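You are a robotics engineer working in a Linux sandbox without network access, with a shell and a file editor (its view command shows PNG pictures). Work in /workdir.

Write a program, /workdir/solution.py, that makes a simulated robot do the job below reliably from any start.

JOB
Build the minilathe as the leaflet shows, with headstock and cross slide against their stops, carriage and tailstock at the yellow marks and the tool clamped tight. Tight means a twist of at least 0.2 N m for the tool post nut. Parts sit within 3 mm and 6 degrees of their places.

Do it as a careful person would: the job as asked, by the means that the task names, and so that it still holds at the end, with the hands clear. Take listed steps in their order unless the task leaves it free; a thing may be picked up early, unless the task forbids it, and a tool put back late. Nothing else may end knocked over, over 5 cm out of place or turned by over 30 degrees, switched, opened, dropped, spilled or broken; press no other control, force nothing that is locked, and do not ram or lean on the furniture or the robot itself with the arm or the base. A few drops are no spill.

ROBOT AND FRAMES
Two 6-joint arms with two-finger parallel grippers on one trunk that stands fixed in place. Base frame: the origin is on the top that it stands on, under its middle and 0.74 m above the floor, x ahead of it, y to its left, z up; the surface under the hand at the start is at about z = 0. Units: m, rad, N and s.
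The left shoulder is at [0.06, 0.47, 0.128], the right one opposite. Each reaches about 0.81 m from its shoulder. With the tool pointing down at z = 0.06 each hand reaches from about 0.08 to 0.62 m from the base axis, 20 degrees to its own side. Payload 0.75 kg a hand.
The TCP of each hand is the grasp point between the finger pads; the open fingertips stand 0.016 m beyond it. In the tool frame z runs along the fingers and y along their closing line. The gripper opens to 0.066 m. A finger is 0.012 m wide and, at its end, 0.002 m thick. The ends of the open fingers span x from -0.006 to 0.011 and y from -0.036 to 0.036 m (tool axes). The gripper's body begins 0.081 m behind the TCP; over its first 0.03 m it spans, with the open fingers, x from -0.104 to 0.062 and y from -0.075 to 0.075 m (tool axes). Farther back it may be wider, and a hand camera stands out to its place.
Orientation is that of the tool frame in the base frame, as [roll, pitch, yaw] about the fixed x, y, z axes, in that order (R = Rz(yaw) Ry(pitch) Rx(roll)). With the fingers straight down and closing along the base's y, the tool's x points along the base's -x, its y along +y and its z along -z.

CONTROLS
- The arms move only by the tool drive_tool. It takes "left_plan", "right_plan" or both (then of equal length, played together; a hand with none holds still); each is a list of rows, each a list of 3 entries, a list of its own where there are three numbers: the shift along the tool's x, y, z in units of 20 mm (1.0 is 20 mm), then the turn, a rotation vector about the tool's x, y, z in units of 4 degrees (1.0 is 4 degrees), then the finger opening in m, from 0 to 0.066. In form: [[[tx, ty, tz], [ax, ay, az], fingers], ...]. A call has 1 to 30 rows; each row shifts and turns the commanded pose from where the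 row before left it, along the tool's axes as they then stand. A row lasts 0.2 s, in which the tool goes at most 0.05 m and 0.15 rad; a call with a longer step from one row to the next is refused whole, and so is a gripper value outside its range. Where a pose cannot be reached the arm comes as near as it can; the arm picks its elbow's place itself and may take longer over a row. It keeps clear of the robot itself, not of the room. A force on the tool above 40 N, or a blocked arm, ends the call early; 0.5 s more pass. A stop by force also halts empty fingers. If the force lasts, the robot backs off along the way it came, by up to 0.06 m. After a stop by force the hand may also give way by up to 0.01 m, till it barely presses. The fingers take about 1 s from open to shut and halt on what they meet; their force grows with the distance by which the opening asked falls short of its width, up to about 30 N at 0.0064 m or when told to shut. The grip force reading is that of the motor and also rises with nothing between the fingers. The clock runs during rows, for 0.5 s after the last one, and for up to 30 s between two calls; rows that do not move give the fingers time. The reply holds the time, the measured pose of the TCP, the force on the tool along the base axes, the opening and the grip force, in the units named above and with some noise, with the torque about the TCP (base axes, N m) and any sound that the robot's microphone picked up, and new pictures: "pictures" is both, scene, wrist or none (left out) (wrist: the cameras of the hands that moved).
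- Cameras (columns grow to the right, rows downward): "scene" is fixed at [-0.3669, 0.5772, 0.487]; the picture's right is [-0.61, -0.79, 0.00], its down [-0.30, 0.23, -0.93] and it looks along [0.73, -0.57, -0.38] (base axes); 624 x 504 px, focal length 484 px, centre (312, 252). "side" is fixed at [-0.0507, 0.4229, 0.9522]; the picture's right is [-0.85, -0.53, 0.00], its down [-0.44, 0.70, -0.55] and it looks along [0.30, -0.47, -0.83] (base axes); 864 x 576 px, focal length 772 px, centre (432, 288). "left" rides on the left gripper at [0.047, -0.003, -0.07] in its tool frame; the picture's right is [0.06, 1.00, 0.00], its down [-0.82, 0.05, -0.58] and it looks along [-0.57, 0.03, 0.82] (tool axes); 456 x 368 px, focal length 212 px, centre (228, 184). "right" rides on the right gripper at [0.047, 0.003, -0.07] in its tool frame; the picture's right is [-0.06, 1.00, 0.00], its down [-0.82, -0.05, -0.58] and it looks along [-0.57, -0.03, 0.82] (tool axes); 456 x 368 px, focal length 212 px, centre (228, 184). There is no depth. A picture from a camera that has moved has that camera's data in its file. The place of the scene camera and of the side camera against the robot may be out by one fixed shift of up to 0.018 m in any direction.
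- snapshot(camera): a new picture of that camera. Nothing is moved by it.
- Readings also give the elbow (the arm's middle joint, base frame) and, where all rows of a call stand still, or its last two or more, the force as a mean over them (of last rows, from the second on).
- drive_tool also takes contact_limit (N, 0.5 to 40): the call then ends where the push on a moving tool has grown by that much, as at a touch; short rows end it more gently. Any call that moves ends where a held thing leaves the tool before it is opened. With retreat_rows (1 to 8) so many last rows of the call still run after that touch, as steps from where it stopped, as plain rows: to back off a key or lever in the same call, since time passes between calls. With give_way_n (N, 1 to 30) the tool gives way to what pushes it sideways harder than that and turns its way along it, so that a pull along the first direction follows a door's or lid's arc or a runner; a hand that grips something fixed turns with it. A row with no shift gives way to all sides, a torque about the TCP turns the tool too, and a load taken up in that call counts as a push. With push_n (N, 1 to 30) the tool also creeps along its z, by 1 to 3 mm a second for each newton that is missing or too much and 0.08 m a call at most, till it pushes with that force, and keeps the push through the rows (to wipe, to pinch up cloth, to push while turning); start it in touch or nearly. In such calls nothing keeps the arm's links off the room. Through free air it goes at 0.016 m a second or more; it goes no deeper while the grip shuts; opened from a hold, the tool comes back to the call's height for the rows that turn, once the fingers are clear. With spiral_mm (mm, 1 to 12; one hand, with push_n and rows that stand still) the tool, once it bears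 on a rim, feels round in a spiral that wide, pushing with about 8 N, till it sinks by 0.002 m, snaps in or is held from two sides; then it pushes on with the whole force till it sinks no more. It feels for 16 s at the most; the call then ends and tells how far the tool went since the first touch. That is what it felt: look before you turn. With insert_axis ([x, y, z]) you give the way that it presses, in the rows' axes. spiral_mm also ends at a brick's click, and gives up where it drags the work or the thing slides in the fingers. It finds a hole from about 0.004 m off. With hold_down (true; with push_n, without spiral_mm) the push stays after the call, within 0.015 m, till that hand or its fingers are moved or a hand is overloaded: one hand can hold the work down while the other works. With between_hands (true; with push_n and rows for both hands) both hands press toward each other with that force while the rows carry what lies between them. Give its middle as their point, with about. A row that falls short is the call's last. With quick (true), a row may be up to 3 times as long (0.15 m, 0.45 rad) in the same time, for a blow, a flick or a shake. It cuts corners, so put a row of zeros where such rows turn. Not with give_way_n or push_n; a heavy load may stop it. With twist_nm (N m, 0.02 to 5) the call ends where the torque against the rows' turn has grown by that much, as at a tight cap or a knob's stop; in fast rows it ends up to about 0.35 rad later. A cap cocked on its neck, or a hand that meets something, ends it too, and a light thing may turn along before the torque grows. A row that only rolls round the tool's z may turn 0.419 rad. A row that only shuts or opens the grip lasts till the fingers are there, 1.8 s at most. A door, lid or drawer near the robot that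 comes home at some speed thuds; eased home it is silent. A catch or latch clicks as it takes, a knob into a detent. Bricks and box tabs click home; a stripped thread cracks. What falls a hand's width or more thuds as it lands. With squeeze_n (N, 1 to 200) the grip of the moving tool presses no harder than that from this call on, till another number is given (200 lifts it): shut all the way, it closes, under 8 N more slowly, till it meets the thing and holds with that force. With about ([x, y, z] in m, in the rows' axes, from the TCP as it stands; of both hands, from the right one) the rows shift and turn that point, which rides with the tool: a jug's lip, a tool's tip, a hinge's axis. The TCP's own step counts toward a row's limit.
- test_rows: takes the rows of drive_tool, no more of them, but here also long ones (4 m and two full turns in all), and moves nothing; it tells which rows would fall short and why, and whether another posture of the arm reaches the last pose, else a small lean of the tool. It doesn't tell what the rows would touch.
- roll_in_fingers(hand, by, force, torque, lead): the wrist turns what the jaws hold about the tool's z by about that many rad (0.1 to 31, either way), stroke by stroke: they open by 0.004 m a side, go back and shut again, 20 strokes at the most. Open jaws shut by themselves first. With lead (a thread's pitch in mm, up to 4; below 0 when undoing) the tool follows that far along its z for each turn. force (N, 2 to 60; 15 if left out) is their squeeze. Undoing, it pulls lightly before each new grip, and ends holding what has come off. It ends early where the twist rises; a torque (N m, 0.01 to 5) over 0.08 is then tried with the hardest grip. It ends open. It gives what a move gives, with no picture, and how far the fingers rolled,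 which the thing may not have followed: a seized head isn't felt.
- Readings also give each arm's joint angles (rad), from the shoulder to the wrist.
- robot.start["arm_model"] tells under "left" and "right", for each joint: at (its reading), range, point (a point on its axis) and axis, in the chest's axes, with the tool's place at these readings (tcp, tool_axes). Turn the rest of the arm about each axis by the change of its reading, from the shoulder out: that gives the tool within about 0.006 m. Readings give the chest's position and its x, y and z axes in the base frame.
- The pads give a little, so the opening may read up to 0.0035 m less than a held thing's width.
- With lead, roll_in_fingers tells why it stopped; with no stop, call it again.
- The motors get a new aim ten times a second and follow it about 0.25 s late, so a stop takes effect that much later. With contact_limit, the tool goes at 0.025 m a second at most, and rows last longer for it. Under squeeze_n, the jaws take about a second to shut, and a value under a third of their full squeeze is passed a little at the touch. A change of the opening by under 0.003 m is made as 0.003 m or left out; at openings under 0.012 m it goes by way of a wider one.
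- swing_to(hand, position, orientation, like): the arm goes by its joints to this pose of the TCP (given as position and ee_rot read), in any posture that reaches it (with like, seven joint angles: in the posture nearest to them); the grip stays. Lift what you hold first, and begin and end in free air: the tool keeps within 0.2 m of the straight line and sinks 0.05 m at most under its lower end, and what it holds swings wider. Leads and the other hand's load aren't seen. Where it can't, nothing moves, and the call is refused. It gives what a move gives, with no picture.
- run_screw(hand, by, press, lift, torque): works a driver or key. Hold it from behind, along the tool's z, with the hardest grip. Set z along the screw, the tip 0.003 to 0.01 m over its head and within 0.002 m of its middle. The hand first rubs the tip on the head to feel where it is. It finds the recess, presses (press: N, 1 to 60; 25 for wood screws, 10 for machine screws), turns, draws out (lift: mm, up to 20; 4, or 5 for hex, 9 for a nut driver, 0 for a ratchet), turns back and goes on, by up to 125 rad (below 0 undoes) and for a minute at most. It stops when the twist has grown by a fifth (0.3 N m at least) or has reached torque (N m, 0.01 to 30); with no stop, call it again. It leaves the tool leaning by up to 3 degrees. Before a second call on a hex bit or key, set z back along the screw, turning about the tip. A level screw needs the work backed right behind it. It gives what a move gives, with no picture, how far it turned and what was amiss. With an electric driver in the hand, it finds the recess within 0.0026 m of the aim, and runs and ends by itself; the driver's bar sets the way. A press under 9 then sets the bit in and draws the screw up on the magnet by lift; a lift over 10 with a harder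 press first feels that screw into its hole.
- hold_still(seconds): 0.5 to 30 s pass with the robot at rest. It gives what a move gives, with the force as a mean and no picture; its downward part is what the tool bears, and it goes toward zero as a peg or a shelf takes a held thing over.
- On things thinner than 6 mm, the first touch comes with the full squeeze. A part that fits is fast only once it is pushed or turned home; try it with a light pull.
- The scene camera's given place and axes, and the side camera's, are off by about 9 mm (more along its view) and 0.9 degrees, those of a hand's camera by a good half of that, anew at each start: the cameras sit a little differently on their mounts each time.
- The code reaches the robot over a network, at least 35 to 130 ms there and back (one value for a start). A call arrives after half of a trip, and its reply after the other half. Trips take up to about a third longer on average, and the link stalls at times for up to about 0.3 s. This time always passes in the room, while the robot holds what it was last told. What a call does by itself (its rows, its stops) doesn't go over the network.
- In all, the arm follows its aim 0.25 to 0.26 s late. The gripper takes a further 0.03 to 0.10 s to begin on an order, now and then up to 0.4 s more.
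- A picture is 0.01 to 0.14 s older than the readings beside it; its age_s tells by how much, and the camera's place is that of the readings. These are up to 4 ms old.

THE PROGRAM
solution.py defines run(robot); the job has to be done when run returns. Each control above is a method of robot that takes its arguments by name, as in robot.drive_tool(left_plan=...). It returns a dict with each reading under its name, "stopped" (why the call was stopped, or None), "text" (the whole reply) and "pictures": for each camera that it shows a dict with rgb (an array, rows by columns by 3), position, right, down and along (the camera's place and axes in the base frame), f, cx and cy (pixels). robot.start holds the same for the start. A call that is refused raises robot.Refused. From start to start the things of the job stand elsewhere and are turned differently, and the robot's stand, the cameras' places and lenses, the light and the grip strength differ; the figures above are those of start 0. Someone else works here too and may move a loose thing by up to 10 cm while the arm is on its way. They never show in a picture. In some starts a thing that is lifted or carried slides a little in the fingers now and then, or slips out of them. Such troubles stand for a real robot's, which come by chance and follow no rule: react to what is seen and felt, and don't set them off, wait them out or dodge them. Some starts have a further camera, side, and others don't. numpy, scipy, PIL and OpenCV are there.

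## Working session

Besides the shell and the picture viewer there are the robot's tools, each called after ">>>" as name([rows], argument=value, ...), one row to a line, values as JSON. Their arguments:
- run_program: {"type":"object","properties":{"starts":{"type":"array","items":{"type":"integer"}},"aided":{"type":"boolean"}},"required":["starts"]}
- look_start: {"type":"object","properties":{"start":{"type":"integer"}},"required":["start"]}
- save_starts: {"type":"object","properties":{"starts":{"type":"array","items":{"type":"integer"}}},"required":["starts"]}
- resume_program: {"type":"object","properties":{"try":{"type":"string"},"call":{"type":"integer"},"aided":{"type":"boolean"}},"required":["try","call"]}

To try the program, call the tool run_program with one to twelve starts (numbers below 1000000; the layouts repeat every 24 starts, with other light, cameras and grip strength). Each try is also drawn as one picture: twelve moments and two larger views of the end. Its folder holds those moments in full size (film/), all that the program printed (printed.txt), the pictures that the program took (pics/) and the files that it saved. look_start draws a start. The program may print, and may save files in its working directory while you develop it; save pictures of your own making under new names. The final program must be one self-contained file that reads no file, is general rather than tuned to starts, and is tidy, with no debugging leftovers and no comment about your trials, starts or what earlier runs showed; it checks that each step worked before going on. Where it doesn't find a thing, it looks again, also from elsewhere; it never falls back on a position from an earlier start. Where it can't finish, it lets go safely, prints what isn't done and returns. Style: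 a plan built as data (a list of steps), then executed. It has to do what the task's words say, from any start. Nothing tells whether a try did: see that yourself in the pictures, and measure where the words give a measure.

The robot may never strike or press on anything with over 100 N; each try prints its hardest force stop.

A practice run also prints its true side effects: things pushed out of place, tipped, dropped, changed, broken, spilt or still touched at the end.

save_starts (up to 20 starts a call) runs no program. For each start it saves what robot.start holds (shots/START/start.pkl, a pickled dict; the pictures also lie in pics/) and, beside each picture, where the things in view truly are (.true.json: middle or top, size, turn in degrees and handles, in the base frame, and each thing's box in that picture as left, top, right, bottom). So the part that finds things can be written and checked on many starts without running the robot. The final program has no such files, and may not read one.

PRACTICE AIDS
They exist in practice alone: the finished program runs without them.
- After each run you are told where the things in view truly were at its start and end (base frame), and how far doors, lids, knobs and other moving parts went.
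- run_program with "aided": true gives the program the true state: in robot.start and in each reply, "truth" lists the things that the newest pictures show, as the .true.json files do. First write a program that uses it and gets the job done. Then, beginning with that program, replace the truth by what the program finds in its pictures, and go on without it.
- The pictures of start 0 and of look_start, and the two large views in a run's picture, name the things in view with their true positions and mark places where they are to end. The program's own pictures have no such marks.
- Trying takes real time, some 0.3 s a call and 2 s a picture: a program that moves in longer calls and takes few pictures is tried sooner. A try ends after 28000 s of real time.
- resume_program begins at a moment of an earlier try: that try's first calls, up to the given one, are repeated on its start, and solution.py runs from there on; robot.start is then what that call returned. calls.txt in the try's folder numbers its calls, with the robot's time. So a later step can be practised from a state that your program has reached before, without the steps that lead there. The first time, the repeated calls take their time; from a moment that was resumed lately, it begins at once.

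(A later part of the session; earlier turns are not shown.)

```bash
cd /workdir && cat src/a_geo.py src/b_parts.py
```

```text
"""Builds the minilathe of the leaflet with two arms and their hand cameras.

Lengths are millimetres and poses are 4 x 4 matrices throughout; only the calls to the robot use metres.
"""
from copy import copy
from dataclasses import dataclass, field
from functools import cache, cached_property
from itertools import combinations, product

import cv2
import numpy as np
from scipy.optimize import linear_sum_assignment
from scipy.sparse.csgraph import shortest_path
from scipy.spatial import cKDTree
from scipy.spatial.transform import Rotation

X, Y, Z = np.eye(3)
DEG = np.pi / 180


# ---------------------------------------------------------------- poses

def norm(v):
    return np.sqrt((np.asarray(v) ** 2).sum(-1))


def unit(v):
    return v / np.maximum(norm(v), 1e-12)[..., None]


def transposed(M):
    return np.swapaxes(M, -1, -2)


CROSS = np.cross(np.eye(3), np.eye(3)[:, None])


def rot(vector):
    """Rotation matrices of rotation vectors."""
    angle = norm(vector)[..., None, None] + 1e-12
    K = np.tensordot(vector, CROSS, 1) / angle
    return np.eye(3) + np.sin(angle) * K + (1 - np.cos(angle)) * (K @ K)


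def rotvec(T):
    """Rotation vectors of rotations or poses."""
    R = T[..., :3, :3]
    skew = (R - transposed(R))[..., (2, 0, 1), (1, 2, 0)] / 2
    cosine = (np.einsum("...ii", R) - 1) / 2
    axis = unit(skew)
    if np.any(cosine < -0.999):
        square = R + transposed(R) - 2 * cosine[..., None, None] * np.eye(3)
        longest = np.take_along_axis(square, norm(square).argmax(-1)[..., None, None], -2)[..., 0, :]
        longest = unit(longest) * np.where((longest * skew).sum(-1) < 0, -1, 1)[..., None]
        axis = np.where(cosine[..., None] < -0.999, longest, axis)
    return axis * np.arctan2(norm(skew), cosine)[..., None]


def pose(at=(0, 0, 0), R=np.eye(3)):
    T = np.zeros(np.broadcast_shapes(np.shape(at)[:-1], R.shape[:-2]) + (4, 4))
    T[..., :3, 3], T[..., :3, :3], T[..., 3, 3] = at, R, 1
    return T


def shift(x=0.0, y=0.0, z=0.0):
    return pose((x, y, z))


def turn(axis, degrees):
    return pose(R=rot(np.multiply.outer(degrees, axis * DEG)))


def inv(T):
    R = transposed(T[..., :3, :3])
    return pose(-(R @ T[..., :3, 3:])[..., 0], R)


def apply(T, points):
    """One point or several under one pose or several."""
    at = T[..., None, :3, 3] if np.ndim(points) > 1 else T[..., :3, 3]
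    return np.asarray(points, float) @ transposed(T[..., :3, :3]) + at


def nudge(T, step):
    """T shifted and turned about its own origin by a 6-vector in base axes."""
    return pose(T[..., :3, 3] + step[..., :3], rot(step[..., 3:]) @ T[..., :3, :3])


def gap(A, B):
    """The nudge that takes A to B."""
    return np.concatenate([B[..., :3, 3] - A[..., :3, 3], rotvec(B[..., :3, :3] @ transposed(A[..., :3, :3]))], -1)


def moved(T, by):
    return pose(T[..., :3, 3] + by, T[..., :3, :3])


def six(length, degrees):
    """A 6-vector of lengths and angles."""
    return np.r_[np.broadcast_to(length, 3), np.broadcast_to(degrees, 3) * DEG]


# ---------------------------------------------------------------- solids

# For each material: its usual colour; the mean and spread of its brightness, redness and blueness against the
# table's; and how often it lies outside the large smooth areas of a picture.
MATERIALS = {
    "unknown": ((120, 120, 120), (0, 0, 0), (1, 2, 2), 0.5),
    "table": ((135, 135, 135), (-0.12, 0, 0), (0.33, 0.18, 0.18), 0.04),
    "wall": ((85, 115, 90), (-0.5, -1.1, -1.0), (0.45, 0.3, 0.3), 0.3),
    "paper": ((190, 185, 170), (0.15, 0.35, -0.6), (0.4, 0.22, 0.28), 0.8),
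    "finger": ((30, 30, 30), (-1.4, 0, 0), (0.5, 0.4, 0.4), 0.5),
    "wood": ((150, 112, 68), (-0.3, 1.5, -2.0), (0.4, 0.14, 0.17), 0.4),
    "metal": ((150, 150, 150), (-0.1, 0.25, -0.35), (0.45, 0.4, 0.5), 0.9),
    "black": ((42, 42, 46), (-1.1, 0.3, 0.25), (0.5, 0.35, 0.5), 0.85),
    "hole": ((15, 15, 15), (-1.8, 0.2, 0), (0.6, 0.6, 0.6), 0.9),
    "red": ((140, 22, 26), (-1.1, 3.3, -0.2), (0.5, 0.45, 0.7), 0.7),
    "blue": ((28, 68, 150), (-0.55, -2.1, 2.45), (0.45, 0.5, 0.35), 0.8),
    "yellow": ((200, 155, 35), (-0.35, 1.5, -2.9), (0.35, 0.2, 0.4), 0.9),
    "brass": ((160, 125, 45), (-0.6, 1.45, -2.6), (0.5, 0.4, 0.4), 0.9),
    "label": ((195, 205, 185), (0.2, -0.3, -0.55), (0.4, 0.35, 0.4), 0.9),
}
MATERIAL = {name: index for index, name in enumerate(MATERIALS)}


class Solid:
    """A convex body between two polygons with equally many corners."""

    def __init__(self, material, first, second, smooth=False, edges=True):
        first, second = np.array(first, float), np.array(second, float)
        n = len(first)
        k = np.arange(n)
        after = (k + 1) % n
        self.material, self.smooth, self.edges = MATERIAL[material], smooth, edges
        self.corners = np.r_[first, second]
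        self.centre = (self.corners.min(0) + self.corners.max(0)) / 2
        self.radius = norm(self.corners - self.centre).max()
        normals = np.r_[np.cross(second[after] - first, second - first[after]),
                        [np.cross(ring - ring[0], ring[after] - ring[0]).sum(0) for ring in (first, second)]]
        on_face = np.r_[(first + second + first[after] + second[after]) / 4, [first.mean(0), second.mean(0)]]
        outward = np.sign(((on_face - self.corners.mean(0)) * normals).sum(1))
        self.normals = unit(normals) * outward[:, None]
        self.offsets = (self.corners @ self.normals.T).max(0)
        self.ends = np.r_[np.c_[k, after], np.c_[k, after] + n, np.c_[k, k + n]]
        self.sides = np.r_[np.c_[k, 0 * k + n], np.c_[k, 0 * k + n + 1], np.c_[k, (k - 1) % n]]
        self.outline_only = np.r_[np.zeros(2 * n, bool), np.full(n, smooth)]


def lift(axis, along, section):
    """3-D points of a section, given in the two other coordinates, at a place along an axis."""
    return np.insert(np.array(section, float), "xyz".index(axis), along, axis=1)


def rectangle(u, v):
    return [(u[0], v[0]), (u[1], v[0]), (u[1], v[1]), (u[0], v[1])]


def span(half):
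    return (-half, half) if np.isscalar(half) else half


def taper(material, axis, along, first, second, **options):
    """A body along an axis from one rectangle to another; a lone number stands for a span about zero."""
    return Solid(material, *(lift(axis, a, rectangle(*map(span, r))) for a, r in zip(span(along), (first, second))),
                 **options)


def box(material, x, y, z, **options):
    return taper(material, "z", z, (x, y), (x, y), **options)


def rod(material, axis, along, radius, at=(0, 0), **options):
    """A cylinder, or with two radii a cone."""
    radii = np.broadcast_to(radius, 2)
    n = 12 if radii.max() < 4.5 else 20 if radii.max() < 10 else 32
    angles = (np.arange(n) + 0.5) * 2 * np.pi / n
    circle = np.c_[np.cos(angles), np.sin(angles)] * (2 / 3 / np.cos(np.pi / n) + 1 / 3)
    return Solid(material, *(lift(axis, a, circle * r + at) for a, r in zip(span(along), radii)), smooth=True, **options)


class Shape:
    """A rigid thing made of convex solids, of which the first is its body."""

    def __init__(self, *solids):
        self.solids = solids
        self.corners = np.concatenate([s.corners for s in solids])
        self.low, self.high = self.corners.min(0), self.corners.max(0)
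        self.centre = (self.low + self.high) / 2
        self.radius = norm(self.corners - self.centre).max()
        self.body, self.round = solids[0].centre, all(s.smooth for s in solids)
        self.normals = np.concatenate([s.normals for s in solids])
        self.offsets = np.concatenate([s.offsets for s in solids])
        self.first_face = np.cumsum([0] + [len(s.normals) for s in solids])[:-1]
        first_corner = np.cumsum([0] + [len(s.corners) for s in solids])
        drawn = [i for i, s in enumerate(solids) if s.edges] or [0]
        ends = np.concatenate([solids[i].ends + first_corner[i] for i in drawn])
        along = self.corners[ends[:, 1]] - self.corners[ends[:, 0]]
        counts = np.ceil(norm(along) / 1.2).astype(int)
        edge = np.repeat(np.arange(len(ends)), counts)
        # Marks are points closely spaced along the edges, each with the piece of edge that it stands for.
        self.mark_ends = ends[edge]
        self.mark_share = np.concatenate([(np.arange(n) + 0.5) / n for n in counts])[:, None]
        self.marks = self.corners[ends[edge, 0]] + along[edge] * self.mark_share
        self.pieces = along[edge] / counts[edge, None]
        self.sides = np.concatenate([solids[i].sides + self.first_face[i] for i in drawn])[edge]
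        self.outline_only = np.concatenate([solids[i].outline_only for i in drawn])[edge]

    def distance(self, points):
        """Lower bound of the distance of points from the surface; negative inside."""
        heights = points @ self.normals.T - self.offsets
        return np.maximum.reduceat(heights, self.first_face, axis=1).min(1)

    def cast(self, eye, rays):
        """For unit rays from one point: range, normal and material of the first hit."""
        reach = np.full(len(rays), np.inf)
        normal = np.zeros((len(rays), 3))
        material = np.zeros(len(rays), int)
        for solid in self.solids:
            to_centre = solid.centre - eye
            near = np.flatnonzero(to_centre @ to_centre - (rays @ to_centre) ** 2 < solid.radius ** 2)
            if not near.size:
                continue
            slope = rays[near] @ solid.normals.T
            t = (solid.offsets - solid.normals @ eye) / np.where(slope == 0, 1e-12, slope)
            entering = np.where(slope < 0, t, -np.inf)
            face = entering.argmax(1)
            enter = entering[np.arange(len(near)), face]
            hit = (enter > 0) & (enter < np.where(slope >= 0, t, np.inf).min(1)) & (enter < reach[near])
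            near = near[hit]
            reach[near], normal[near], material[near] = enter[hit], solid.normals[face[hit]], solid.material
        return reach, normal, material
from src.a_geo import *  # dev


# ---------------------------------------------------------------- the kit, the room and the hand
# Each part has its origin on its underside, or on the face that leads onto its shaft.
# On the bed, x runs from the headstock to the open end and the yellow marks lie at negative y.

SIDES = (-1, 1)
SPINDLE_HEIGHT = 37.7


def pin(x, y, z, radius, height):
    return [rod("metal", "z", (z, z + height), radius, (x, y)),
            rod("metal", "z", (z + height, z + height + 2.5), (radius, 0.8), (x, y), edges=False)]


def bore(axis, face, radius, at=(0, 0)):
    return rod("hole", axis, (face - 0.05, face + 0.05), radius, at)


def tee_foot(axis, first, last):
    wide, narrow = (11, (-11.4, -5.3)), (8.3, (-11.4, -5.3))
    return [taper("metal", axis, (first + 3.5, last - 3.5), wide, wide),
            taper("metal", axis, (first, first + 3.5), narrow, wide), taper("metal", axis, (last - 3.5, last), wide, narrow),
            taper("metal", axis, (first + 2, last - 2), (5, (-5.3, 0)), (5, (-5.3, 0)), edges=False)]


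def tee_slot(axis, along, half, bottom, top):
    sections = [(half, (bottom, top - 12.5))]
    sections += [((side * inner, side * half), z) for side in SIDES
                 for inner, z in ((12, (top - 12.5, top - 4.3)), (5.6, (top - 4.3, top)))]
    return [taper("black", axis, along, section, section) for section in sections]


def housing(length, width, height, groove):
    return [box("black", length, width, (0, height)), box("hole", length - 0.1, width + 0.05, groove),
            *(box("metal", (side * length, side * (length + 2.6)), width, (0, height)) for side in SIDES)]


def disc_with_hub(radius, thickness, hub, hole):
    return Shape(rod("metal", "z", (hub, hub + thickness), radius), rod("metal", "z", (0, hub), 7.85),
                 bore("z", 0, hole), bore("z", hub + thickness, hole))


def tray(x, y, *blocks):
    """A board with blocks on it, each given by its middle, its half sizes and its top."""
    return Shape(box("wood", x, y, (0, 11.8)),
                 *(box("wood", (a - u, a + u), (b - v, b + v), (11.8, top), edges=False) for a, b, u, v, top in blocks))


SHAPES = {
    "bed": Shape(
        box("black", 155.7, 44.8, (2.3, 10)), *tee_slot("x", (-124.2, 135.9), 22.8, 10, 44),
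        box("metal", (-127.7, -124.2), 22.8, (10, 51.8)), box("label", (-104, -39.9), (-39.4, -30.3), (10, 10.1)),
        *(solid for side in SIDES for x, y in ((-136.8, 35.2), (144.3, 13.1)) for solid in pin(x, side * y, 10, 2.4, 7.5)),
        *(box("yellow", (x - 22, x + 22), y, z) for x in (6.1, 96.1)
          for y, z in (((-42, -29.8), (10, 10.1)), ((-22.9, -22.8), (29.7, 41))))),
    "headstock": Shape(
        *housing(22.2, 22.7, 55.5, (24.7, 30.5)), *tee_foot("x", -22.6, 22.6),
        rod("metal", "x", (24.8, 39.8), 5.9, (0, SPINDLE_HEIGHT)), rod("metal", "x", (-40.1, -24.8), 3.85, (0, SPINDLE_HEIGHT)),
        *pin(0, -12.1, 55.5, 2.6, 7.4), *pin(0, 12.1, 55.5, 2.6, 7.4)),
    "tailstock": Shape(
        *housing(19.2, 22.7, 55.5, (24.7, 30.5)), *tee_foot("x", -19.4, 19.4),
        rod("metal", "x", (21.8, 36.4), 2.85, (0, SPINDLE_HEIGHT)), bore("x", -21.8, 5.15, (0, SPINDLE_HEIGHT))),
    "motor": Shape(
        *housing(22.2, 21.8, 39.5, (16.6, 22.3)), rod("brass", "x", (-40.6, -30.5), 15.3, (0, 18.9)),
        box("label", 17.1, 10.1, (39.5, 39.6)), *(bore("z", 0, 3, (0, side * 12.1)) for side in SIDES)),
    "carriage": Shape(*tee_slot("y", (-39.7, 36.2), 21.85, 0, 15.7), box("metal", 21.85, (36.2, 39.7), (0, 21.7)),
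                      *tee_foot("x", -21, 21)),
    "slide": Shape(
        box("metal", 17.7, 49.7, (0, 9.7)), *tee_foot("y", -22, 49.5), rod("metal", "y", (-64.7, -49.7), 2.85, (0, 4.7)),
        *pin(0, -12, 9.7, 2.85, 27.3), *(box("metal", 17.7, (y - 1.2, y + 1.2), (9.7, 12.5)) for y in (-29, 5))),
    "guard": Shape(
        box("red", (-9.4, -7.4), 27.2, (0, 130.6)), box("red", (-9.4, 11), 27.2, (128.6, 130.6)),
        *(solid for side in SIDES for solid in (
            box("red", (-9.4, 11), (side * 25.2, side * 27.2), (0, 130.6)),
            box("red", 7.85, (side * 27.2, side * 42.5), (0, 7.7)), bore("z", 7.7, 3, (0, side * 35.1))))),
    "gear": disc_with_hub(22.3, 9.9, 4.7, 4.2),
    "wheel": disc_with_hub(17.6, 9.5, 5.8, 3.25),
    "chuck": Shape(rod("metal", "z", (0, 11.2), 23.8), rod("metal", "z", (11.2, 21.3), 23.85), bore("z", 0, 6.35),
                   rod("metal", "z", (21.3, 29), (19, 12), edges=False)),
    "centre": Shape(rod("metal", "z", (0, 28.9), 4.9), rod("metal", "z", (28.9, 41), 7.9), rod("metal", "z", (41, 53), (7.9, 0.4))),
    "post": Shape(*(box("blue", x, 14.9, (0, top)) for x, top in (
        ((-17.9, -14.6), 8.6), ((-14.6, -5.2), 3.7), ((-5.2, 7.3), 8.6), ((7.3, 17.9), 11.7))),
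                  bore("z", 0, 3.2), bore("z", 8.6, 3.2)),
    "tool": Shape(box("black", 3.8, (-26.9, 18.8), (0, 7.6)), taper("brass", "y", (18.8, 26.8), (3.8, (0, 7.6)), (1.6, (4, 7.6)))),
    "ring": Shape(rod("metal", "z", (0, 7.6), 15.9), bore("z", 0, 3.25), bore("z", 7.6, 3.25)),
    "nut": Shape(rod("black", "z", (4.6, 12.6), 12.7), rod("black", "z", (0, 4.6), 6.8), bore("z", 0, 2.9), bore("z", 12.6, 2.9)),
    "stop": Shape(box("red", 6.8, 22.8, (0, 41.6)), *(bore("z", 0, 3, (0, side * 13.1)) for side in SIDES)),
    "left tray": tray(120, 100, (-49, -45, 35, 4.5, 24), (-49, -79.5, 35, 4.5, 24)),
    "right tray": tray(120, 100, *((x, y, 4.5, 21, 24) for x, y in ((-56, 51), (-23, 51), (63, 50), (96, 50), (63, -54), (96, -54))),
                       (-83, -71, 2, 2, 22), (-57, -71, 2, 2, 22), (10, -66, 9, 4, 26), (10, -37, 4, 4, 19)),
    "back tray": tray(32, 125, *((x, 28, 2.7, 9.5, 18.5) for x in (-13, 13))),
    "leaflet": Shape(taper("paper", "z", (0, 287), ((0, 2), 211), ((128, 130), 211)),
                     taper("paper", "z", (0, 280), ((6, 195), 209), ((131, 195), 209), edges=False)),
}
# How each part can be gripped, best first: the closing line, the width, the middle of the gripped faces, and how far
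# the fingertips may reach past that.
PINCHES = {
    "headstock": [(Y, 45.4, (0, 0, 32), (9,)), (X, 49.6, (0, 0, 16), (9,))],
    "tailstock": [(Y, 45.4, (0, 0, 32), (9,)), (X, 43.6, (0, 0, 18), (9,))],
    "motor": [(Y, 43.6, (-2, 0, 22), (9,)), (Z, 39.5, (-2, 0, 19.8), (9,))],
    "carriage": [(X, 43.7, (0, 0, 8), (5.5, 2)), (Z, 27.1, (0, 0, 2.2), (9,))],
    "slide": [(X, 35.4, (0, 8, 4.8), (3, 0.5)), (Y, 5.7, (0, -12, 26), (7,))],
    "guard": [(Y, 54.4, (0.8, 0, 105), (7, 3)), (Y, 54.4, (0.8, 0, 75), (7, 3))],
    "gear": [(Y, 42, (0, 0, 9.7), (8, 3))],
    "wheel": [(Y, 35, (0, 0, 10.5), (8, 3))],
    "chuck": [(Y, 47, (0, 0, 12), (8, 3))],
    "centre": [(Y, 15.8, (0, 0, 35.5), (6, 3))],
    "post": [(Y, 29.8, (2, 0, 5), (3, 0.5)), (X, 35.8, (0, 0, 4.5), (2.7, 0.5))],
    "tool": [(X, 7.6, (0, -21.5, 3.8), (3, 1.5)), (Z, 7.6, (0, -10, 3.8), (2,))],
    "ring": [(Y, 31.8, (0, 0, 3.8), (7, 2.2))],
    "nut": [(Y, 25.4, (0, 0, 8.6), (6.5, 2.2))],
    "stop": [(Y, 45.6, (0, 0, 25), (8, 2)), (X, 13.6, (0, 0, 28), (6,)), (Z, 41.6, (0, 0, 20.8), (4.5, 1))],
}
# The axes that may point up when a part is set down on the table, best first.
RESTS = {
    "headstock": [Z, Y, -Y], "tailstock": [Z, X, Y, -Y], "motor": [Z, -X, Y, -Y], "carriage": [Z, -Y], "slide": [Z],
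    "guard": [Z, X], "gear": [X, -Z], "wheel": [X, -Z], "chuck": [X, Z], "centre": [X], "post": [Z, -X, Y, -Y],
    "tool": [Z, X, -X], "ring": [Z], "nut": [Z, X], "stop": [Z, X, -X, Y, -Y],
}
# Where the trays' cradles hold their parts.
CRADLES = {
    "left tray": [("guard", shift(62.9, 61.3, 11.8) @ turn(Z, -90)), ("gear", shift(-50, 52, 32.7) @ turn(X, -90)),
                  ("chuck", shift(-8, 12.7, 34.9) @ turn(X, 90)), ("wheel", shift(-77.5, 0, 28.9) @ turn(Y, -90))],
    "right tray": [("centre", shift(10, -71.6, 27.4) @ turn(X, -90)), ("wheel", shift(-80, -4.2, 28.9) @ turn(X, 90))],
    "back tray": [("tool", shift(0.2, 28.1, 18.7) @ turn(Z, -90))],
}
# What has to be kept clear of: the walls and the other kit from the room's corner, the robot's own feet and post.
ROOM = Shape(box("wall", (-1100, 60), (-60, 0), (0, 900)), box("wall", (0, 60), (0, 1700), (0, 900)),
             box("unknown", (-510, -270), (968, 1400), (0, 65)),
             taper("unknown", "z", (0, 300), ((-200, 0), (1020, 1500)), ((-70, 0), (1020, 1500))))
ARM_FOOT = Shape(rod("unknown", "z", (0, 22), 108), rod("unknown", "z", (22, 150), 62), box("unknown", (-200, -40), 60, (0, 70)))
TRUNK = Shape(rod("unknown", "z", (0, 125), 54), taper("unknown", "z", (125, 900), (30, 30), ((-290, -230), 30)))


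def fingers(opening):
    """Both fingers in the tool's frame."""
    def across(side, inner, outer):
        return side * (opening / 2 + inner), side * (opening / 2 + outer)

    return [solid for side in SIDES for solid in (
        taper("finger", "z", (-53, 16), ((-23.6, 22.8), across(side, 5.45, 30.3)), ((-1.4, 8.3), across(side, 0, 2.15))),
        box("finger", (-23.6, 22.8), across(side, 5.45, 30.3), (-79, -53), edges=False))]


HAND = [box("finger", (-28, 22), 75, (-111, -79)), box("finger", (-104, -58), 23, (-140, -88)),
        box("finger", (-62, -20), 18, (-135, -105)), box("finger", (20, 62), 11, (-92, -68)), box("finger", 28, 28, (-200, -106))]
```

```bash
cd /workdir && cat src/c_vis.py src/d_arm.py
```

```text
from src.a_geo import *  # dev


# ---------------------------------------------------------------- fitting shapes to pictures

class Picture:
    """A camera picture with the best estimate T of the camera's pose."""

    def __init__(self, data):
        self.rgb = np.ascontiguousarray(data["rgb"], np.uint8)
        self.f, self.centre = data["f"], np.array([data["cx"], data["cy"]]) - 0.5
        axes = np.linalg.svd(np.c_[data["right"], data["down"], data["along"]])
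        self.T = pose(np.array(data["position"]) * 1000, axes[0] @ axes[2])
        self.usable = np.zeros(self.rgb.shape[:2], np.uint8)
        self.usable[3:-3, 3:-3] = 1

    def project(self, points):
        """Pixels and depths of points."""
        local = (points - self.T[:3, 3]) @ self.T[:3, :3]
        return local[..., :2] / np.maximum(local[..., 2:], 1) * self.f + self.centre, local[..., 2]

    def rays(self, pixels):
        flat = (pixels - self.centre) / self.f
        return unit(flat @ self.T[:3, :2].T + self.T[:3, 2])

    def shows(self, pixels):
        height, width = self.usable.shape
        column, row = np.clip(np.rint(pixels), 0, (width - 1, height - 1)).astype(int).T
        return self.usable[row, column].T > 0

    def may_show(self, thing):
        x, y, depth = (thing.middle - self.T[:3, 3]) @ self.T[:3, :3]
        half = self.centre / self.f
        return bool(np.all(np.abs([x, y]) - half * depth < thing.shape.radius * np.hypot(1, half)))


@dataclass(eq=False)
class Thing:
    """A shape with its pose in the frame of whatever carries it. Its play holds the steps by which it may easily move."""
    name: str
    shape: Shape
    local: np.ndarray
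    carrier: "Thing" = None
    rough: bool = False
    play: np.ndarray = None

    @property
    def T(self):
        return self.carrier.T @ self.local if self.carrier else self.local

    @property
    def middle(self):
        return apply(self.T, self.shape.centre)


def clearance(things, points, table=True):
    """How far points are from the nearest of the things, or the table; negative inside."""
    least = points[:, 2] if table else np.full(len(points), np.inf)
    for thing in things:
        least = np.minimum(least, thing.shape.distance(apply(inv(thing.T), points)))
    return least


def cast(things, eye, rays):
    """Range, normal and material of what unit rays meet first: one of the things, or the table."""
    down = rays[:, 2] < -0.05
    reach = np.where(down, -eye[2] / np.minimum(rays[:, 2], -0.05), 1e4)
    normal, material = np.tile(Z, (len(rays), 1)), np.where(down, MATERIAL["table"], MATERIAL["unknown"])
    for thing in things:
        T = thing.T
        R, to_centre = T[:3, :3], apply(T, thing.shape.centre) - eye
        near = np.flatnonzero(to_centre @ to_centre - (rays @ to_centre) ** 2 < thing.shape.radius ** 2)
        if near.size:
            r, n, m = thing.shape.cast((eye - T[:3, 3]) @ R, rays[near] @ R)
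            hit = r < reach[near]
            reach[near[hit]], normal[near[hit]], material[near[hit]] = r[hit], n[hit] @ R.T, m[hit]
    return reach, normal, material


def colour_steps():
    """For each pair of materials, the direction in which the colour changes; zero where it may go either way."""
    colours = np.array([colour for colour, *_ in MATERIALS.values()], np.float32)
    step = colours[None] - colours[:, None]
    sure = norm(step) > 60
    for a, b in product(("metal", "unknown"), MATERIALS):
        if a == "unknown" or b not in ("black", "hole", "finger", "red", "blue"):
            sure[MATERIAL[a], MATERIAL[b]] = sure[MATERIAL[b], MATERIAL[a]] = False
    return unit(step) * sure[..., None]


COLOUR_STEPS = colour_steps()


class Edges:
    """The edges that a thing should show in a picture, and how edge-like the picture is across each of them."""

    STEP = 0.5

    def __init__(self, picture, thing, scene, search, spacing=3.0):
        self.picture, self.thing = picture, thing
        shape, eye = thing.shape, picture.T[:3, 3]
        facing = (shape.normals @ apply(inv(thing.T), eye) > shape.offsets)[shape.sides]
        index = np.flatnonzero(np.where(shape.outline_only, facing[:, 0] ^ facing[:, 1], facing.any(1)))
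        points = apply(thing.T, shape.marks[index])
        pixels, depth = picture.project(points)
        along = picture.project(points + shape.pieces[index] @ thing.T[:3, :3].T)[0] - pixels
        length = norm(along) * ((depth > 20) & picture.shows(pixels))
        keep = np.diff(np.floor(np.cumsum(length) / spacing), prepend=0) > 0
        index, points, pixels, along = index[keep], points[keep], pixels[keep], unit(along[keep])
        across = along[:, ::-1] * (-1, 1)

        rays = picture.rays(np.concatenate([pixels, pixels - 0.7 * across, pixels + 0.7 * across]))
        reach, normal, material = (np.stack(np.split(a, 3)) for a in cast(scene, eye, rays))
        hits = np.stack(np.split(rays, 3)) * reach[..., None]
        flush = ((normal[1] * normal[2]).sum(1) > 0.85) & (np.abs(((hits[1] - hits[2]) * normal[1]).sum(1)) < 0.6)
        keep = (reach[0] > norm(points - eye) - 0.7) & ~(flush & (material[1] == material[2]))
        keep &= picture.shows(pixels + 2 * across) & picture.shows(pixels - 2 * across)
        self.index, self.pixels, self.across = index[keep], pixels[keep], across[keep]
        self.step = COLOUR_STEPS[material[1], material[2]][keep]
        self.trust = np.where(self.step.any(1), 1.0, np.where((material[1] == material[2])[keep], 0.4, 0.7))
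        self.offsets = np.arange(-search, search + 0.1, self.STEP)
        self.strength = self.scan(along[keep]) if keep.any() else np.zeros((0, len(self.offsets)))

    def __len__(self):
        return len(self.index)

    def scan(self, along):
        """Between 0 and 1 at each offset across each edge: how much it looks like the expected edge."""
        offsets = np.arange(-3, len(self.offsets) + 3) * self.STEP + self.offsets[0]
        grid = self.pixels[:, None] + offsets[:, None] * self.across[:, None]
        colour = sum(cv2.remap(self.picture.rgb, (grid + side * along[:, None]).astype(np.float32), None,
                               cv2.INTER_LINEAR, borderMode=cv2.BORDER_REPLICATE) / np.float32(3) for side in (-1.3, 0, 1.3))
        change = (colour[:, 4:] + colour[:, 3:-1] - colour[:, 1:-3] - colour[:, :-4]) / 2
        size = np.where(self.step.any(1)[:, None], np.einsum("nkc,nc->nk", change, self.step), norm(change))
        before, here, after = size[:, :-2], size[:, 1:-1], size[:, 2:]
        peak = (here > before) & (here >= after) & (here > 0) & self.picture.shows(grid[:, 3:-3])
        self.places = self.offsets + self.STEP * np.clip((after - before) / np.maximum(4 * here - 2 * before - 2 * after, 1e-6), -0.5, 0.5)
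        contrast = here / (8 + 0.1 * colour[:, 3:-3].mean(2))
        return peak * contrast ** 2 / (1 + contrast ** 2)

    def now(self):
        """For the present poses: the points, their offsets across the edges, and the offsets' gradients."""
        picture = self.picture
        points = apply(self.thing.T, self.thing.shape.marks[self.index])
        pixels, depth = picture.project(points)
        slope = np.c_[self.across * picture.f, -((pixels - picture.centre) * self.across).sum(1)] / np.maximum(depth, 10)[:, None]
        return points, ((pixels - self.pixels) * self.across).sum(1), slope @ picture.T[:3, :3].T

    def match(self, offsets, width):
        """How far the likeliest edge lies from each offset, and how sure it is."""
        away = self.places - offsets[:, None]
        chance = self.strength * np.exp(-0.5 * (away / width) ** 2)
        total = chance.sum(1)
        return (chance * away).sum(1) / (total + 1e-9), self.trust * total / (total + 0.25)

    def equations(self, width):
        """Points on the edges, the gradients of their offsets, how far these are off, and their weights."""
        points, offsets, slopes = self.now()
        away, weights = self.match(offsets, width)
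        return points, slopes, away, weights / (0.3 + width) ** 2 / np.hypot(1, weights.sum() / 50)

    def support(self):
        """The share of the edges that the picture bears out at the present poses."""
        return self.match(self.now()[1], 0.7)[1].sum() / 0.8 / max(self.trust.sum(), 1e-9)


def gradients(T, points, slopes):
    """How offsets with these slopes at these points change as a frame shifts and turns along its own axes."""
    return np.c_[slopes @ T[:3, :3], np.cross(points - T[:3, 3], slopes) @ T[:3, :3]]


def stepped(T, step):
    """T shifted and turned along its own axes."""
    return T @ pose(step[..., :3], rot(step[..., 3:]))


def fit(thing, pictures, others, widths, play):
    """Moves a thing within a play onto its edges in several pictures. Returns the edges."""
    start, total = thing.local, np.zeros(6)
    for width in widths:
        found = [Edges(p, thing, others + [thing], np.ceil(2.5 * width + 1)) for p in pictures]
        found = [edges for edges in found if len(edges) > 3]
        for _ in range(2):
            H, b = np.eye(6), -total
            for edges in found:
                points, slopes, away, weights = edges.equations(width)
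                J = gradients(thing.T, points, slopes) @ play
                H, b = H + J.T * weights @ J, b + J.T @ (weights * away)
            total += np.linalg.solve(H, b)
            thing.local = stepped(start, play @ total)
    return found
from src.a_geo import *  # dev


# ---------------------------------------------------------------- one arm

UPPER_ARM, FOREARM, WRIST_TO_TCP = np.array([59.55, 0, 300]), 300.0, 200.0
# The part of each joint's range that is used: elbow up, and clear of the stretched elbow and wrist.
JOINT_LOW = np.array([-75, -75, 24, -135, 8, -173]) * DEG
JOINT_HIGH = np.array([75, 68, 165, 135, 124, 173]) * DEG
FLANGE = turn(Y, 90)[:3, :3]
OPEN = 66.0
FINGERTIP = np.array([3.0, 0, 16])
# How far an aim has to lead each joint to overcome its friction, and how far each joint gives per N mm.
DEAD_BAND = np.array([0.11, 0.58, 0.36, 0.08, 0.13, 0.09]) * DEG
SAG = np.array([0, 0.135, 0.18, 0.7, 0.5, 0]) * DEG
GIVE = DEG / np.array([1800, 4500, 4300, 440, 700, 200])
# Spread of an arm's errors: joint zeros, camera mount, place and lean of the foot, flex under its own weight, and a
# rest in each joint that changes with the posture.
POSTURE_SPREAD = np.array([0.05, 0.05, 0.05, 0.1, 0.1, 0.1]) * DEG
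CALIBRATION_SPREAD = np.r_[np.array([1, 0.4, 0.4, 2.5, 2.5, 2.5]) * DEG, six((0.4, 0.3, 0.7), 0.4), six((4, 4, 1.5), 0.3)[:5],
                           np.full(3, 0.15 * DEG), POSTURE_SPREAD]


class Arm:
    """Kinematics, calibration and present state of one arm. Joint angles are as the right arm counts them."""

    def __init__(self, name, start):
        self.name = name
        self.side = side = 1 if name == "left" else -1
        self.shoulder = (np.array(start["arm_model"][name]["point"][1]) + start["chest position"]) * 1000
        self.signs = np.array([-side, 1, 1, -side, 1, -side])
        along = unit(np.array([-0.573, 0.034 * side, 0.819]))
        right = unit(np.cross([-0.817, 0.049 * side, -0.574], along))
        self.mount = pose((47.3, -2.8 * side, -70), np.c_[right, np.cross(along, right), along])
        self.calibration = np.zeros(len(CALIBRATION_SPREAD))
        self.read(start)
        self.aim, self.trim, self.anchored, self.fingers = self.q, np.zeros(6), False, OPEN
        self.parked = self.station(0, 300, 0, 0, 480)

    def frames(self, q):
        """Tool pose as the motors tell it, with a point on each joint's axis and the axes."""
        R = rot(q[..., None] * np.array([Z, Y, Y, X, Y, X]) - np.outer(np.arange(6) == 2, Y * np.pi / 2))
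        for joint in range(1, 6):
            R[..., joint, :, :] = R[..., joint - 1, :, :] @ R[..., joint, :, :]
        elbow = self.shoulder + R[..., 1, :, :] @ UPPER_ARM
        wrist = elbow + R[..., 2, :, 0] * FOREARM
        points = np.stack(np.broadcast_arrays(self.shoulder, self.shoulder, elbow, wrist, wrist, wrist), -2)
        axes = transposed(R)[..., np.arange(6), (2, 1, 1, 0, 1, 0), :]
        return pose(wrist + WRIST_TO_TCP * R[..., 5, :, 0], R[..., 5, :, :] @ FLANGE), points, axes

    def jacobian(self, q, about=(0, 0, 0)):
        """How a point given in the tool's frame shifts, and the tool turns, with each joint."""
        T, points, axes = self.frames(q)
        return transposed(np.concatenate([np.cross(axes, apply(T, about)[..., None, :] - points), axes], -1))

    def weight_torque(self, q):
        """Torque of the arm's own weight on each joint, N m."""
        T, points, axes = self.frames(q)
        shoulder, elbow, wrist = np.moveaxis(points[..., 1:4, :], -2, 0)
        centres = np.stack([0.3 * shoulder + 0.7 * elbow, (elbow + wrist) / 2, apply(T, (-10, 0, -110))], -2)
        levers = (centres[..., None, :, :] - points[..., None, :]) / 1000
        torques = 7.7 * (levers[..., 0] * axes[..., 1:2] - levers[..., 1] * axes[..., :1])
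        return (torques * (np.arange(6)[:, None] <= (1, 2, 5))).sum(-1)

    def errors(self, q, calibration):
        """What has to be added to the joint readings, and the pose that takes the told foot to the true one."""
        c, zero = calibration, 0 * calibration[..., :1]
        flex = np.concatenate([zero, zero, c[..., 17:20], zero], -1) * self.weight_torque(q)
        foot = nudge(pose(self.shoulder), np.concatenate([c[..., 12:17], zero], -1)) @ pose(-self.shoulder)
        return c[..., :6] + c[..., 20:] + flex, foot

    def tool(self, q=None, calibration=None):
        """True pose of the tool."""
        q = self.q if q is None else q
        offsets, foot = self.errors(q, self.calibration if calibration is None else calibration)
        return foot @ self.frames(q + offsets)[0]

    def eye(self, calibration=None):
        """True pose of the hand camera in the tool's frame."""
        error = (self.calibration if calibration is None else calibration)[..., 6:12]
        return nudge(pose(FINGERTIP), error) @ pose(-FINGERTIP) @ self.mount

    def camera(self, q=None, calibration=None):
        return self.tool(q, calibration) @ self.eye(calibration)

    @property
    def T(self):
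        """What the hand holds is placed against its camera."""
        return self.camera()

    def solve(self, T, exact=True):
        """Joint readings at which the tool is truly at T; not a number where the arm can't get there."""
        T = inv(self.errors(self.q, self.calibration)[1]) @ T
        x, y, z = np.moveaxis(T[..., :3, 3] - WRIST_TO_TCP * T[..., :3, 2] - self.shoulder, -1, 0)
        out, upper, kink = np.hypot(x, y), norm(UPPER_ARM), np.arctan2(UPPER_ARM[0], UPPER_ARM[2])
        reach, waist = np.clip(np.hypot(out, z), 20, upper + FOREARM - 0.1), np.arctan2(y, x)
        shoulder = np.arctan2(out, z) - kink - np.arccos((upper ** 2 + reach ** 2 - FOREARM ** 2) / (2 * upper * reach))
        elbow = np.pi + kink - np.arccos((upper ** 2 + FOREARM ** 2 - reach ** 2) / (2 * upper * FOREARM))
        forearm = rot(Z * waist[..., None]) @ rot(Y * (shoulder + elbow - np.pi / 2)[..., None])
        M = transposed(forearm) @ T[..., :3, :3] @ FLANGE.T
        q = np.stack([waist, shoulder, elbow, np.arctan2(M[..., 1, 0], -M[..., 2, 0]),
                      np.arccos(np.clip(M[..., 0, 0], -1, 1)), np.arctan2(M[..., 0, 1], M[..., 0, 2])], -1)
        q = q - self.errors(q if exact else self.q, self.calibration)[0]
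        return np.where(((q > JOINT_LOW) & (q < JOINT_HIGH)).all(-1)[..., None], q, np.nan)

    def station(self, waist, reach, roll, tilt=15, height=415):
        """A posture with the wrist at a reach and height, turned toward the other arm by the waist, and the tool down."""
        return self.solve(shift(*self.shoulder[:2]) @ turn(Z, -self.side * waist) @ shift(reach, 0, height) @ turn(Z, roll)
                          @ turn(Y, 180 + tilt) @ shift(0, 0, WRIST_TO_TCP))

    def read(self, reply):
        """Takes the readings of a reply; the fine position reading sharpens the coarse joint angles."""
        name = self.name
        q = np.array(reply[name + "_joint angles"])[[0, 1, 3, 4, 5, 6]] * self.signs
        told = pose(np.array(reply[name + "_position"]) * 1000, Rotation.from_euler("xyz", reply[name + "_ee_rot"]).as_matrix())
        weights = 1 / six(0.07, 0.06)
        J = self.jacobian(q) * weights[:, None]
        self.q = q + np.linalg.solve(J.T @ J + np.eye(6) / 0.0006 ** 2, J.T @ (gap(self.frames(q)[0], told) * weights))
        self.width = reply[name + "_gripper_width"] * 1000

    def aims(self, postures, push=(0, 0, 0), about=(0, 0, 0)):
        """The aims that take the joints through postures against their friction, pushing with a point of the tool."""
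        change = np.diff(postures, axis=0, prepend=[self.q])
        lead = np.sign(change) * (np.abs(change) > 0.02 * DEG)
        give = np.asarray(push) @ self.jacobian(postures, about)[:, :3] * GIVE
        return postures - SAG * self.weight_torque(postures) - self.trim + DEAD_BAND * lead + give, lead[-1]

    def rows(self, aims):
        """Rows that lead the commanded pose through joint aims, and the aim that each row ends at."""
        path = [self.aim]
        for aim in aims:
            count = excess = 1
            while excess >= 1:
                count = int(np.ceil(count * excess))
                part = np.linspace(path[-1], aim, count + 1)
                poses = self.frames(part)[0]
                steps = gap(poses[:-1], poses[1:])
                excess = max(norm(steps[:, :3]).max() / 42, norm(steps[:, 3:]).max() / 0.14)
            path += list(part[1:])
        poses = self.frames(np.array(path))[0]
        steps = inv(poses[:-1]) @ poses[1:]
        return [[(s[:3, 3] / 20).tolist(), (rotvec(s) / (4 * DEG)).tolist(), self.fingers / 1000] for s in steps], path[1:]
```

```bash
cd /workdir && cat src/e_calib.py src/g_world.py src/i_steps.py
```

```text
from src.b_parts import *  # dev
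from src.c_vis import *  # dev
from src.d_arm import *  # dev


# ---------------------------------------------------------------- calibration

class HandPicture(Picture):
    """A picture of a hand's camera, with the arm's readings at that moment."""

    def __init__(self, arm, data):
        super().__init__(data)
        self.arm, self.q, self.width = arm, arm.q, arm.width
        self.T = arm.camera()

    @cached_property
    def sway(self):
        """How the camera shifts and turns along its own axes with each of the arm's errors."""
        steps = np.diag(CALIBRATION_SPREAD * 1e-3)
        changes = inv(self.arm.camera(self.q)) @ self.arm.camera(self.q, self.arm.calibration + steps)
        return gap(np.eye(4), changes).T / np.diag(steps)

    def mask_fingers(self, margin=3):
        camera, self.T = self.T, self.arm.eye()
        self.usable[3:-3, 3:-3] = 1
        for solid in fingers(self.width):
            hull = cv2.convexHull(np.clip(self.project(solid.corners)[0], -3000, 3000).astype(np.int32))
            cv2.fillConvexPoly(self.usable, hull, 0)
            cv2.polylines(self.usable, [hull], True, 0, 2 * margin + 1)
        self.T = camera


def find_mount(arm, pictures):
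    """Places a camera on its hand by the outline of the fingers, which stays dark in all its pictures."""
    view = copy(pictures[-1])
    view.rgb = np.percentile([p.rgb for p in pictures], 75, axis=0).astype(np.uint8)
    hand = Thing("hand", Shape(*fingers(view.width)), arm.tool(view.q))
    for width in (10, 10, 7, 5, 3, 2, 1, 1):
        view.T = arm.camera(view.q)
        edges = Edges(view, hand, [hand], 3 * width)
        _, offsets, slopes = edges.now()
        away, weight = edges.match(offsets, width)
        J, weight = -slopes @ hand.T[:3, :3], weight * edges.step.any(1)
        arm.mount = moved(arm.mount, np.linalg.solve(J.T * weight @ J + 0.1 * np.eye(3), J.T @ (weight * away)))


def table_colour(pictures):
    """The commonest tint in the pictures, which is the table's."""
    pixels = np.concatenate([p.rgb[p.usable > 0][::7] for p in pictures]) + 1.0
    tints = np.log(pixels[:, ::2] / pixels[:, 1:2])
    tint = np.median(tints, 0)
    for _ in range(5):
        near = norm(tints - tint) < 0.06
        tint = tints[near].mean(0)
    return np.median(pixels[near], 0).astype(np.float32)


def feature_matches(pictures):
    """Pairs of picture numbers and pairs of camera rays that seem to show the same spot."""
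    sift, matcher = cv2.SIFT_create(600, contrastThreshold=0.015), cv2.BFMatcher()
    features = []
    for picture in pictures:
        grey = np.sqrt(picture.rgb.mean(2) / 255)
        keys, looks = sift.detectAndCompute((255 * grey).astype(np.uint8), picture.usable)
        if len(keys) > 1:
            flat = (np.array([key.pt for key in keys]) - 0.25 - picture.centre) / picture.f
            features.append((pictures.index(picture), unit(np.c_[flat, np.ones(len(keys))]), np.sqrt(looks)))
    pairs, rays = [], []
    for (i, rays_i, looks_i), (j, rays_j, looks_j) in combinations(features, 2):
        for best, second in matcher.knnMatch(looks_i, looks_j, 2):
            if best.distance < 0.78 * second.distance:
                pairs.append((i, j))
                rays.append((rays_i[best.queryIdx], rays_j[best.trainIdx]))
    return np.array(pairs), np.array(rays)


def calibrate(arms, pictures):
    """Finds the arms' errors that make the rays of matching features meet. Returns their covariance."""
    for arm in arms:
        own = [p for p in pictures if p.arm is arm]
        find_mount(arm, own)
        for picture in own:
            picture.mask_fingers()
        arm.white = table_colour(own)
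    pairs, rays = feature_matches(pictures)
    spread = np.tile(np.r_[CALIBRATION_SPREAD[:-6], np.zeros(6)], len(arms))

    def meet(scaled):
        """By what angle the rays miss each other, how far along them they come nearest, and where."""
        calibrations = dict(zip(arms, np.split(scaled * spread, len(arms), -1)))
        cameras = np.stack([p.arm.camera(p.q, calibrations[p.arm]) for p in pictures], -3)[..., pairs, :, :]
        a, b = np.moveaxis(np.einsum("...ij,...j", cameras[..., :3, :3], rays), -2, 0)
        start = cameras[..., 0, :3, 3]
        base = cameras[..., 1, :3, 3] - start
        normal, off_a, off_b = np.cross(a, b), np.cross(base, a), np.cross(base, b)
        miss = (normal * base).sum(-1) / np.hypot(norm(off_a), norm(off_b))
        ranges = np.stack([(off * normal).sum(-1) for off in (off_b, off_a)], -1) / ((normal ** 2).sum(-1)[..., None] + 1e-9)
        return miss, ranges, start + a * ranges[..., :1]

    scaled = np.zeros(len(spread))
    miss, ranges, spots = meet(scaled)
    keep = (np.abs(miss) < 7 * DEG) & (ranges > 130).all(1) & (ranges < 1200).all(1) & (spots[:, 2] > -120)
    pairs, rays = pairs[keep], rays[keep]
    for width in np.geomspace(2, 0.08, 10) * DEG:
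        miss = meet(scaled + np.r_[[0 * spread], 1e-3 * np.eye(len(spread))])[0]
        J, miss = (miss[1:] - miss[0]).T / 1e-3, miss[0]
        step = 0 * scaled
        for _ in range(4):
            weight = 0.3 / width ** 2 / (1 + ((miss + J @ step) / (2 * width)) ** 2) ** 2
            H = J.T * weight @ J
            step = -np.linalg.solve(H + np.eye(len(spread)), J.T @ (weight * miss) + scaled)
        scaled = scaled + step
    for arm, calibration in zip(arms, np.split(scaled * spread, len(arms))):
        arm.calibration = calibration
    for picture in pictures:
        picture.T = picture.arm.camera(picture.q)
    return np.linalg.inv(H / 9 + np.eye(len(spread))) * np.outer(spread, spread)
from src.f_find import *  # dev


# ---------------------------------------------------------------- what is where

LEAST_SUPPORT = 0.3


def play(spread, frame=np.eye(4)):
    """The play of a thing that may move by a spread along the axes of a frame, which is given in its own."""
    R = frame[:3, :3]
    return np.block([[R, np.tensordot(frame[:3, 3], CROSS, 1) @ R], [0 * R, R]]) * spread


FIXED, LEVEL, LYING = play(six(0, 0)), play(six((2, 2, 0), (0, 0, 1))), play(six(1.5, 3))


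class World:
    """The known things and the arms' errors, all kept up to date from pictures by one Kalman filter."""

    def __init__(self, arms, covariance):
        size = len(CALIBRATION_SPREAD)
        self.slots = {arm: slice(n * size, (n + 1) * size) for n, arm in enumerate(arms)}
        self.postures = {arm: arm.q + np.pi for arm in arms}
        self.covariance, self.things = covariance, []

    def put(self, thing, T, play, carrier=None):
        """Starts afresh on a thing, at a pose that is known to within its play."""
        if thing not in self.slots:
            self.slots[thing] = slice(len(self.covariance), len(self.covariance) + 6)
            self.covariance = np.pad(self.covariance, (0, 6))
        if thing not in self.things:
            self.things.append(thing)
        self.covariance[self.slots[thing]] = self.covariance[:, self.slots[thing]] = 0
        thing.carrier, thing.local, thing.play = carrier, inv(carrier.T) @ T if carrier else T, play
        self.loosen(thing, 1)

    def loosen(self, thing, share):
        """Allows for a thing's having moved by a share of its play."""
        self.covariance[self.slots[thing], self.slots[thing]] += share ** 2 * thing.play @ thing.play.T

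    def follow(self, picture, thing, support):
        """Looks about for a thing that a picture doesn't bear out well. Returns whether it has found it nearby."""
        start, best = thing.local, None
        others = [t for t in self.things if t is not thing and picture.may_show(t)]
        for size in np.linspace(0, 4, 14):
            thing.local = stepped(start, thing.play @ RANDOM.normal(size=6) * size)
            for edges in fit(thing, [picture], others, (6, 3, 1.5, 0.8), 3 * thing.play):
                if edges.trust.sum() > 8 and edges.support() > max(support + 0.08, FAIR_SUPPORT):
                    best, support = thing.local, edges.support() - 0.07
        thing.local = start if best is None else best
        if best is not None:
            self.put(thing, thing.T, thing.play, thing.carrier)
        return best is not None

    def change_posture(self, arm, q):
        """The part of an arm's errors that goes with its posture fades as it moves."""
        kept = np.exp(-0.02 - norm(q - self.postures[arm]) / (40 * DEG))
        slot = slice(self.slots[arm].stop - 6, self.slots[arm].stop)
        self.postures[arm], arm.calibration = q, np.r_[arm.calibration[:-6], kept * arm.calibration[-6:]]
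        self.covariance[slot] *= kept
        self.covariance[:, slot] *= kept
        self.covariance[slot, slot] += (1 - kept ** 2) * np.diag(POSTURE_SPREAD ** 2)

    def jacobian(self, picture, thing, points, slopes):
        """How offsets across a thing's edges change with the filter's state."""
        J = np.zeros((len(points), len(self.covariance)))
        while isinstance(thing, Thing):
            J[:, self.slots[thing]] = gradients(thing.T, points, slopes)
            thing = thing.carrier
        if thing is not picture.arm:
            J[:, self.slots[picture.arm]] = -gradients(picture.T, points, slopes) @ picture.sway
        return J

    def see(self, picture, things):
        """Corrects the state by some things' edges in a picture. Returns how well it bears out each one that it shows."""
        arm = picture.arm
        self.change_posture(arm, picture.q)
        scene = [t for t in self.things if picture.may_show(t)]
        things = [t for t in things if t in scene]
        before, calibration = {t: t.local for t in self.things}, arm.calibration

        def move(step):
            arm.calibration = calibration + step[self.slots[arm]]
            picture.T = arm.camera(picture.q)
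            for thing, local in before.items():
                thing.local = stepped(local, step[self.slots[thing]])

        def doubt(edges):
            points, _, slopes = edges.now()
            J = self.jacobian(picture, edges.thing, points, slopes)
            return np.clip(np.sqrt((J @ self.covariance * J).sum(1).mean()), 1.3, 6)

        def settle(found, widths, step):
            for share in (0, 0, 0.3, 0.6, 1, 1):
                H, b = 0 * self.covariance, 0 * step
                for edges, width in zip(found, widths):
                    points, slopes, away, weights = edges.equations(width ** (1 - share) * 0.7 ** share)
                    J = self.jacobian(picture, edges.thing, points, slopes)
                    H, b = H + J.T * weights @ J, b + J.T @ (weights * away)
                covariance = np.linalg.solve(np.eye(len(H)) + self.covariance @ H, self.covariance)
                step = covariance @ (b + H @ step)
                move(step)
            return step, covariance

        zero, support = np.zeros(len(self.covariance)), {}
        move(zero)
        first = [e for e in (Edges(picture, t, scene, 14) for t in things) if e.trust.sum() > 8]
        while True:
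            step, covariance = settle(first, [doubt(e) for e in first], zero)
            found = [Edges(picture, e.thing, scene, 4) if np.abs(e.now()[1]).max() > 2.5 else e for e in first]
            if found != first:
                step, covariance = settle([e for e in found if len(e)], np.ones(len(found)), step)
            support.update((e.thing, e.support()) for e in found)
            if all(support[e.thing] > LEAST_SUPPORT for e in first):
                self.covariance = (covariance + covariance.T) / 2
                return support
            first = [e for e in first if support[e.thing] > LEAST_SUPPORT]
            move(zero)
from src.h_plan import *  # dev


# ---------------------------------------------------------------- the leaflet's steps

@dataclass(eq=False)
class Step:
    """A part goes to its seat on another along a way, which is given in the other's frame, from a depth before the seat.

    Its kind is "stop" or "mark" where it slides in a slot to one of these, "shaft" where it's pushed home sideways,
    "drop" where it's lowered, and "screw" for the nut.
    """
    part: str
    onto: str
    seat: np.ndarray
    way: np.ndarray
    depth: float
    kind: str

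    @property
    def slides(self):
        return self.kind in ("stop", "mark")

    @property
    def lead(self):
        """The point of the part that enters first."""
        return self.way * (SHAPES[self.part].solids[0].corners @ self.way).max() * self.slides

    @property
    def play(self):
        return play(six(0.35 + 1.4 * np.abs(self.way @ self.seat[:3, :3]), 0.7))

    def pose_at(self, part, onto, short=0.0):
        """The part's pose a distance short of its seat, turned as near to its present pose as its symmetry allows."""
        twins = onto.T @ moved(self.seat, -short * self.way) @ symmetries(self.part)
        T = twins[norm(gap(twins, part.T)[:, 3:]).argmin()]
        return T @ turn(Z, rotvec(inv(T) @ part.T)[2] / DEG * part.shape.round)

    def errors(self, part, onto):
        """How far a part is short of its seat, its leading point off to the side, and by what angle it's turned."""
        seat, way = self.pose_at(part, onto), onto.T[:3, :3] @ self.way
        off = apply(part.T, self.lead) - apply(seat, self.lead)
        return -off @ way, off - (off @ way) * way, norm(gap(seat, part.T)[3:])

    def has_entered(self, part, onto):
        short, aside, angle = self.errors(part, onto)
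        return -40 < short < self.depth - 1.5 and norm(aside) < 4 and angle < 12 * DEG


PLAN = [
    Step("headstock", "bed", shift(-99.3, 0, 44), -X, 260, "stop"),
    Step("gear", "headstock", shift(-25, 0, SPINDLE_HEIGHT) @ turn(Y, -90), X, 15.1, "shaft"),
    Step("chuck", "headstock", shift(25, 0, SPINDLE_HEIGHT) @ turn(Y, 90), -X, 14.8, "shaft"),
    Step("motor", "headstock", shift(0, 0, 55.9), -Z, 9.5, "drop"),
    Step("guard", "bed", shift(-136.8, 0, 10.1), -Z, 10, "drop"),
    Step("carriage", "bed", shift(6, 0, 44.1), -X, 151.8, "mark"),
    Step("slide", "carriage", shift(0, -13.8, 15.9), Y, 75.6, "stop"),
    Step("post", "slide", shift(0, -12, 9.9), -Z, 29.6, "drop"),
    Step("tool", "post", shift(-9.9, -2, 3.9), -Z, 4.8, "drop"),
    Step("ring", "post", shift(0, 0, 11.9), -Z, 17.7, "drop"),
    Step("nut", "ring", shift(0, 0, 7.8), -Z, 9.9, "screw"),
    Step("tailstock", "bed", shift(96, 0, 44.1), -X, 61.7, "mark"),
    Step("centre", "tailstock", shift(7, 0, SPINDLE_HEIGHT) @ turn(Y, -90), X, 28.8, "shaft"),
    Step("stop", "bed", shift(144.3, 0, 10.1), -Z, 10, "drop"),
    Step("wheel", "slide", shift(0, -49.9, 4.7) @ turn(X, 90), Y, 14.8, "shaft"),
    Step("wheel", "tailstock", shift(22, 0, SPINDLE_HEIGHT) @ turn(Y, 90), -X, 14.4, "shaft"),
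]
LINE_UP = 5


def seat_places(step, onto, start=None):
    """The ways onto a seat: all the way in, or in a slot also part way, from outside or from a distance in the slot."""
    first = step.depth + LINE_UP if start is None else start
    ends = [0]
    if step.slides:
        ends += [end for end in np.arange(step.depth - 50, 10, -35) if end < first - 20]
    places = []
    for end in ends:
        distances = np.linspace(first, end, int(abs(first - end) / 25) + 2)
        path = onto.T @ moved(step.seat, -np.outer(distances, step.way))
        if start is None:
            path = np.r_[from_above(path[0])[:-1], path]
        cost = (REGRIP_COST + end / 50) * (end > 0)
        places += [Place(path @ twin, RELEASE_GAP, cost, step.kind, end) for twin in symmetries(step.part)]
    return places
```

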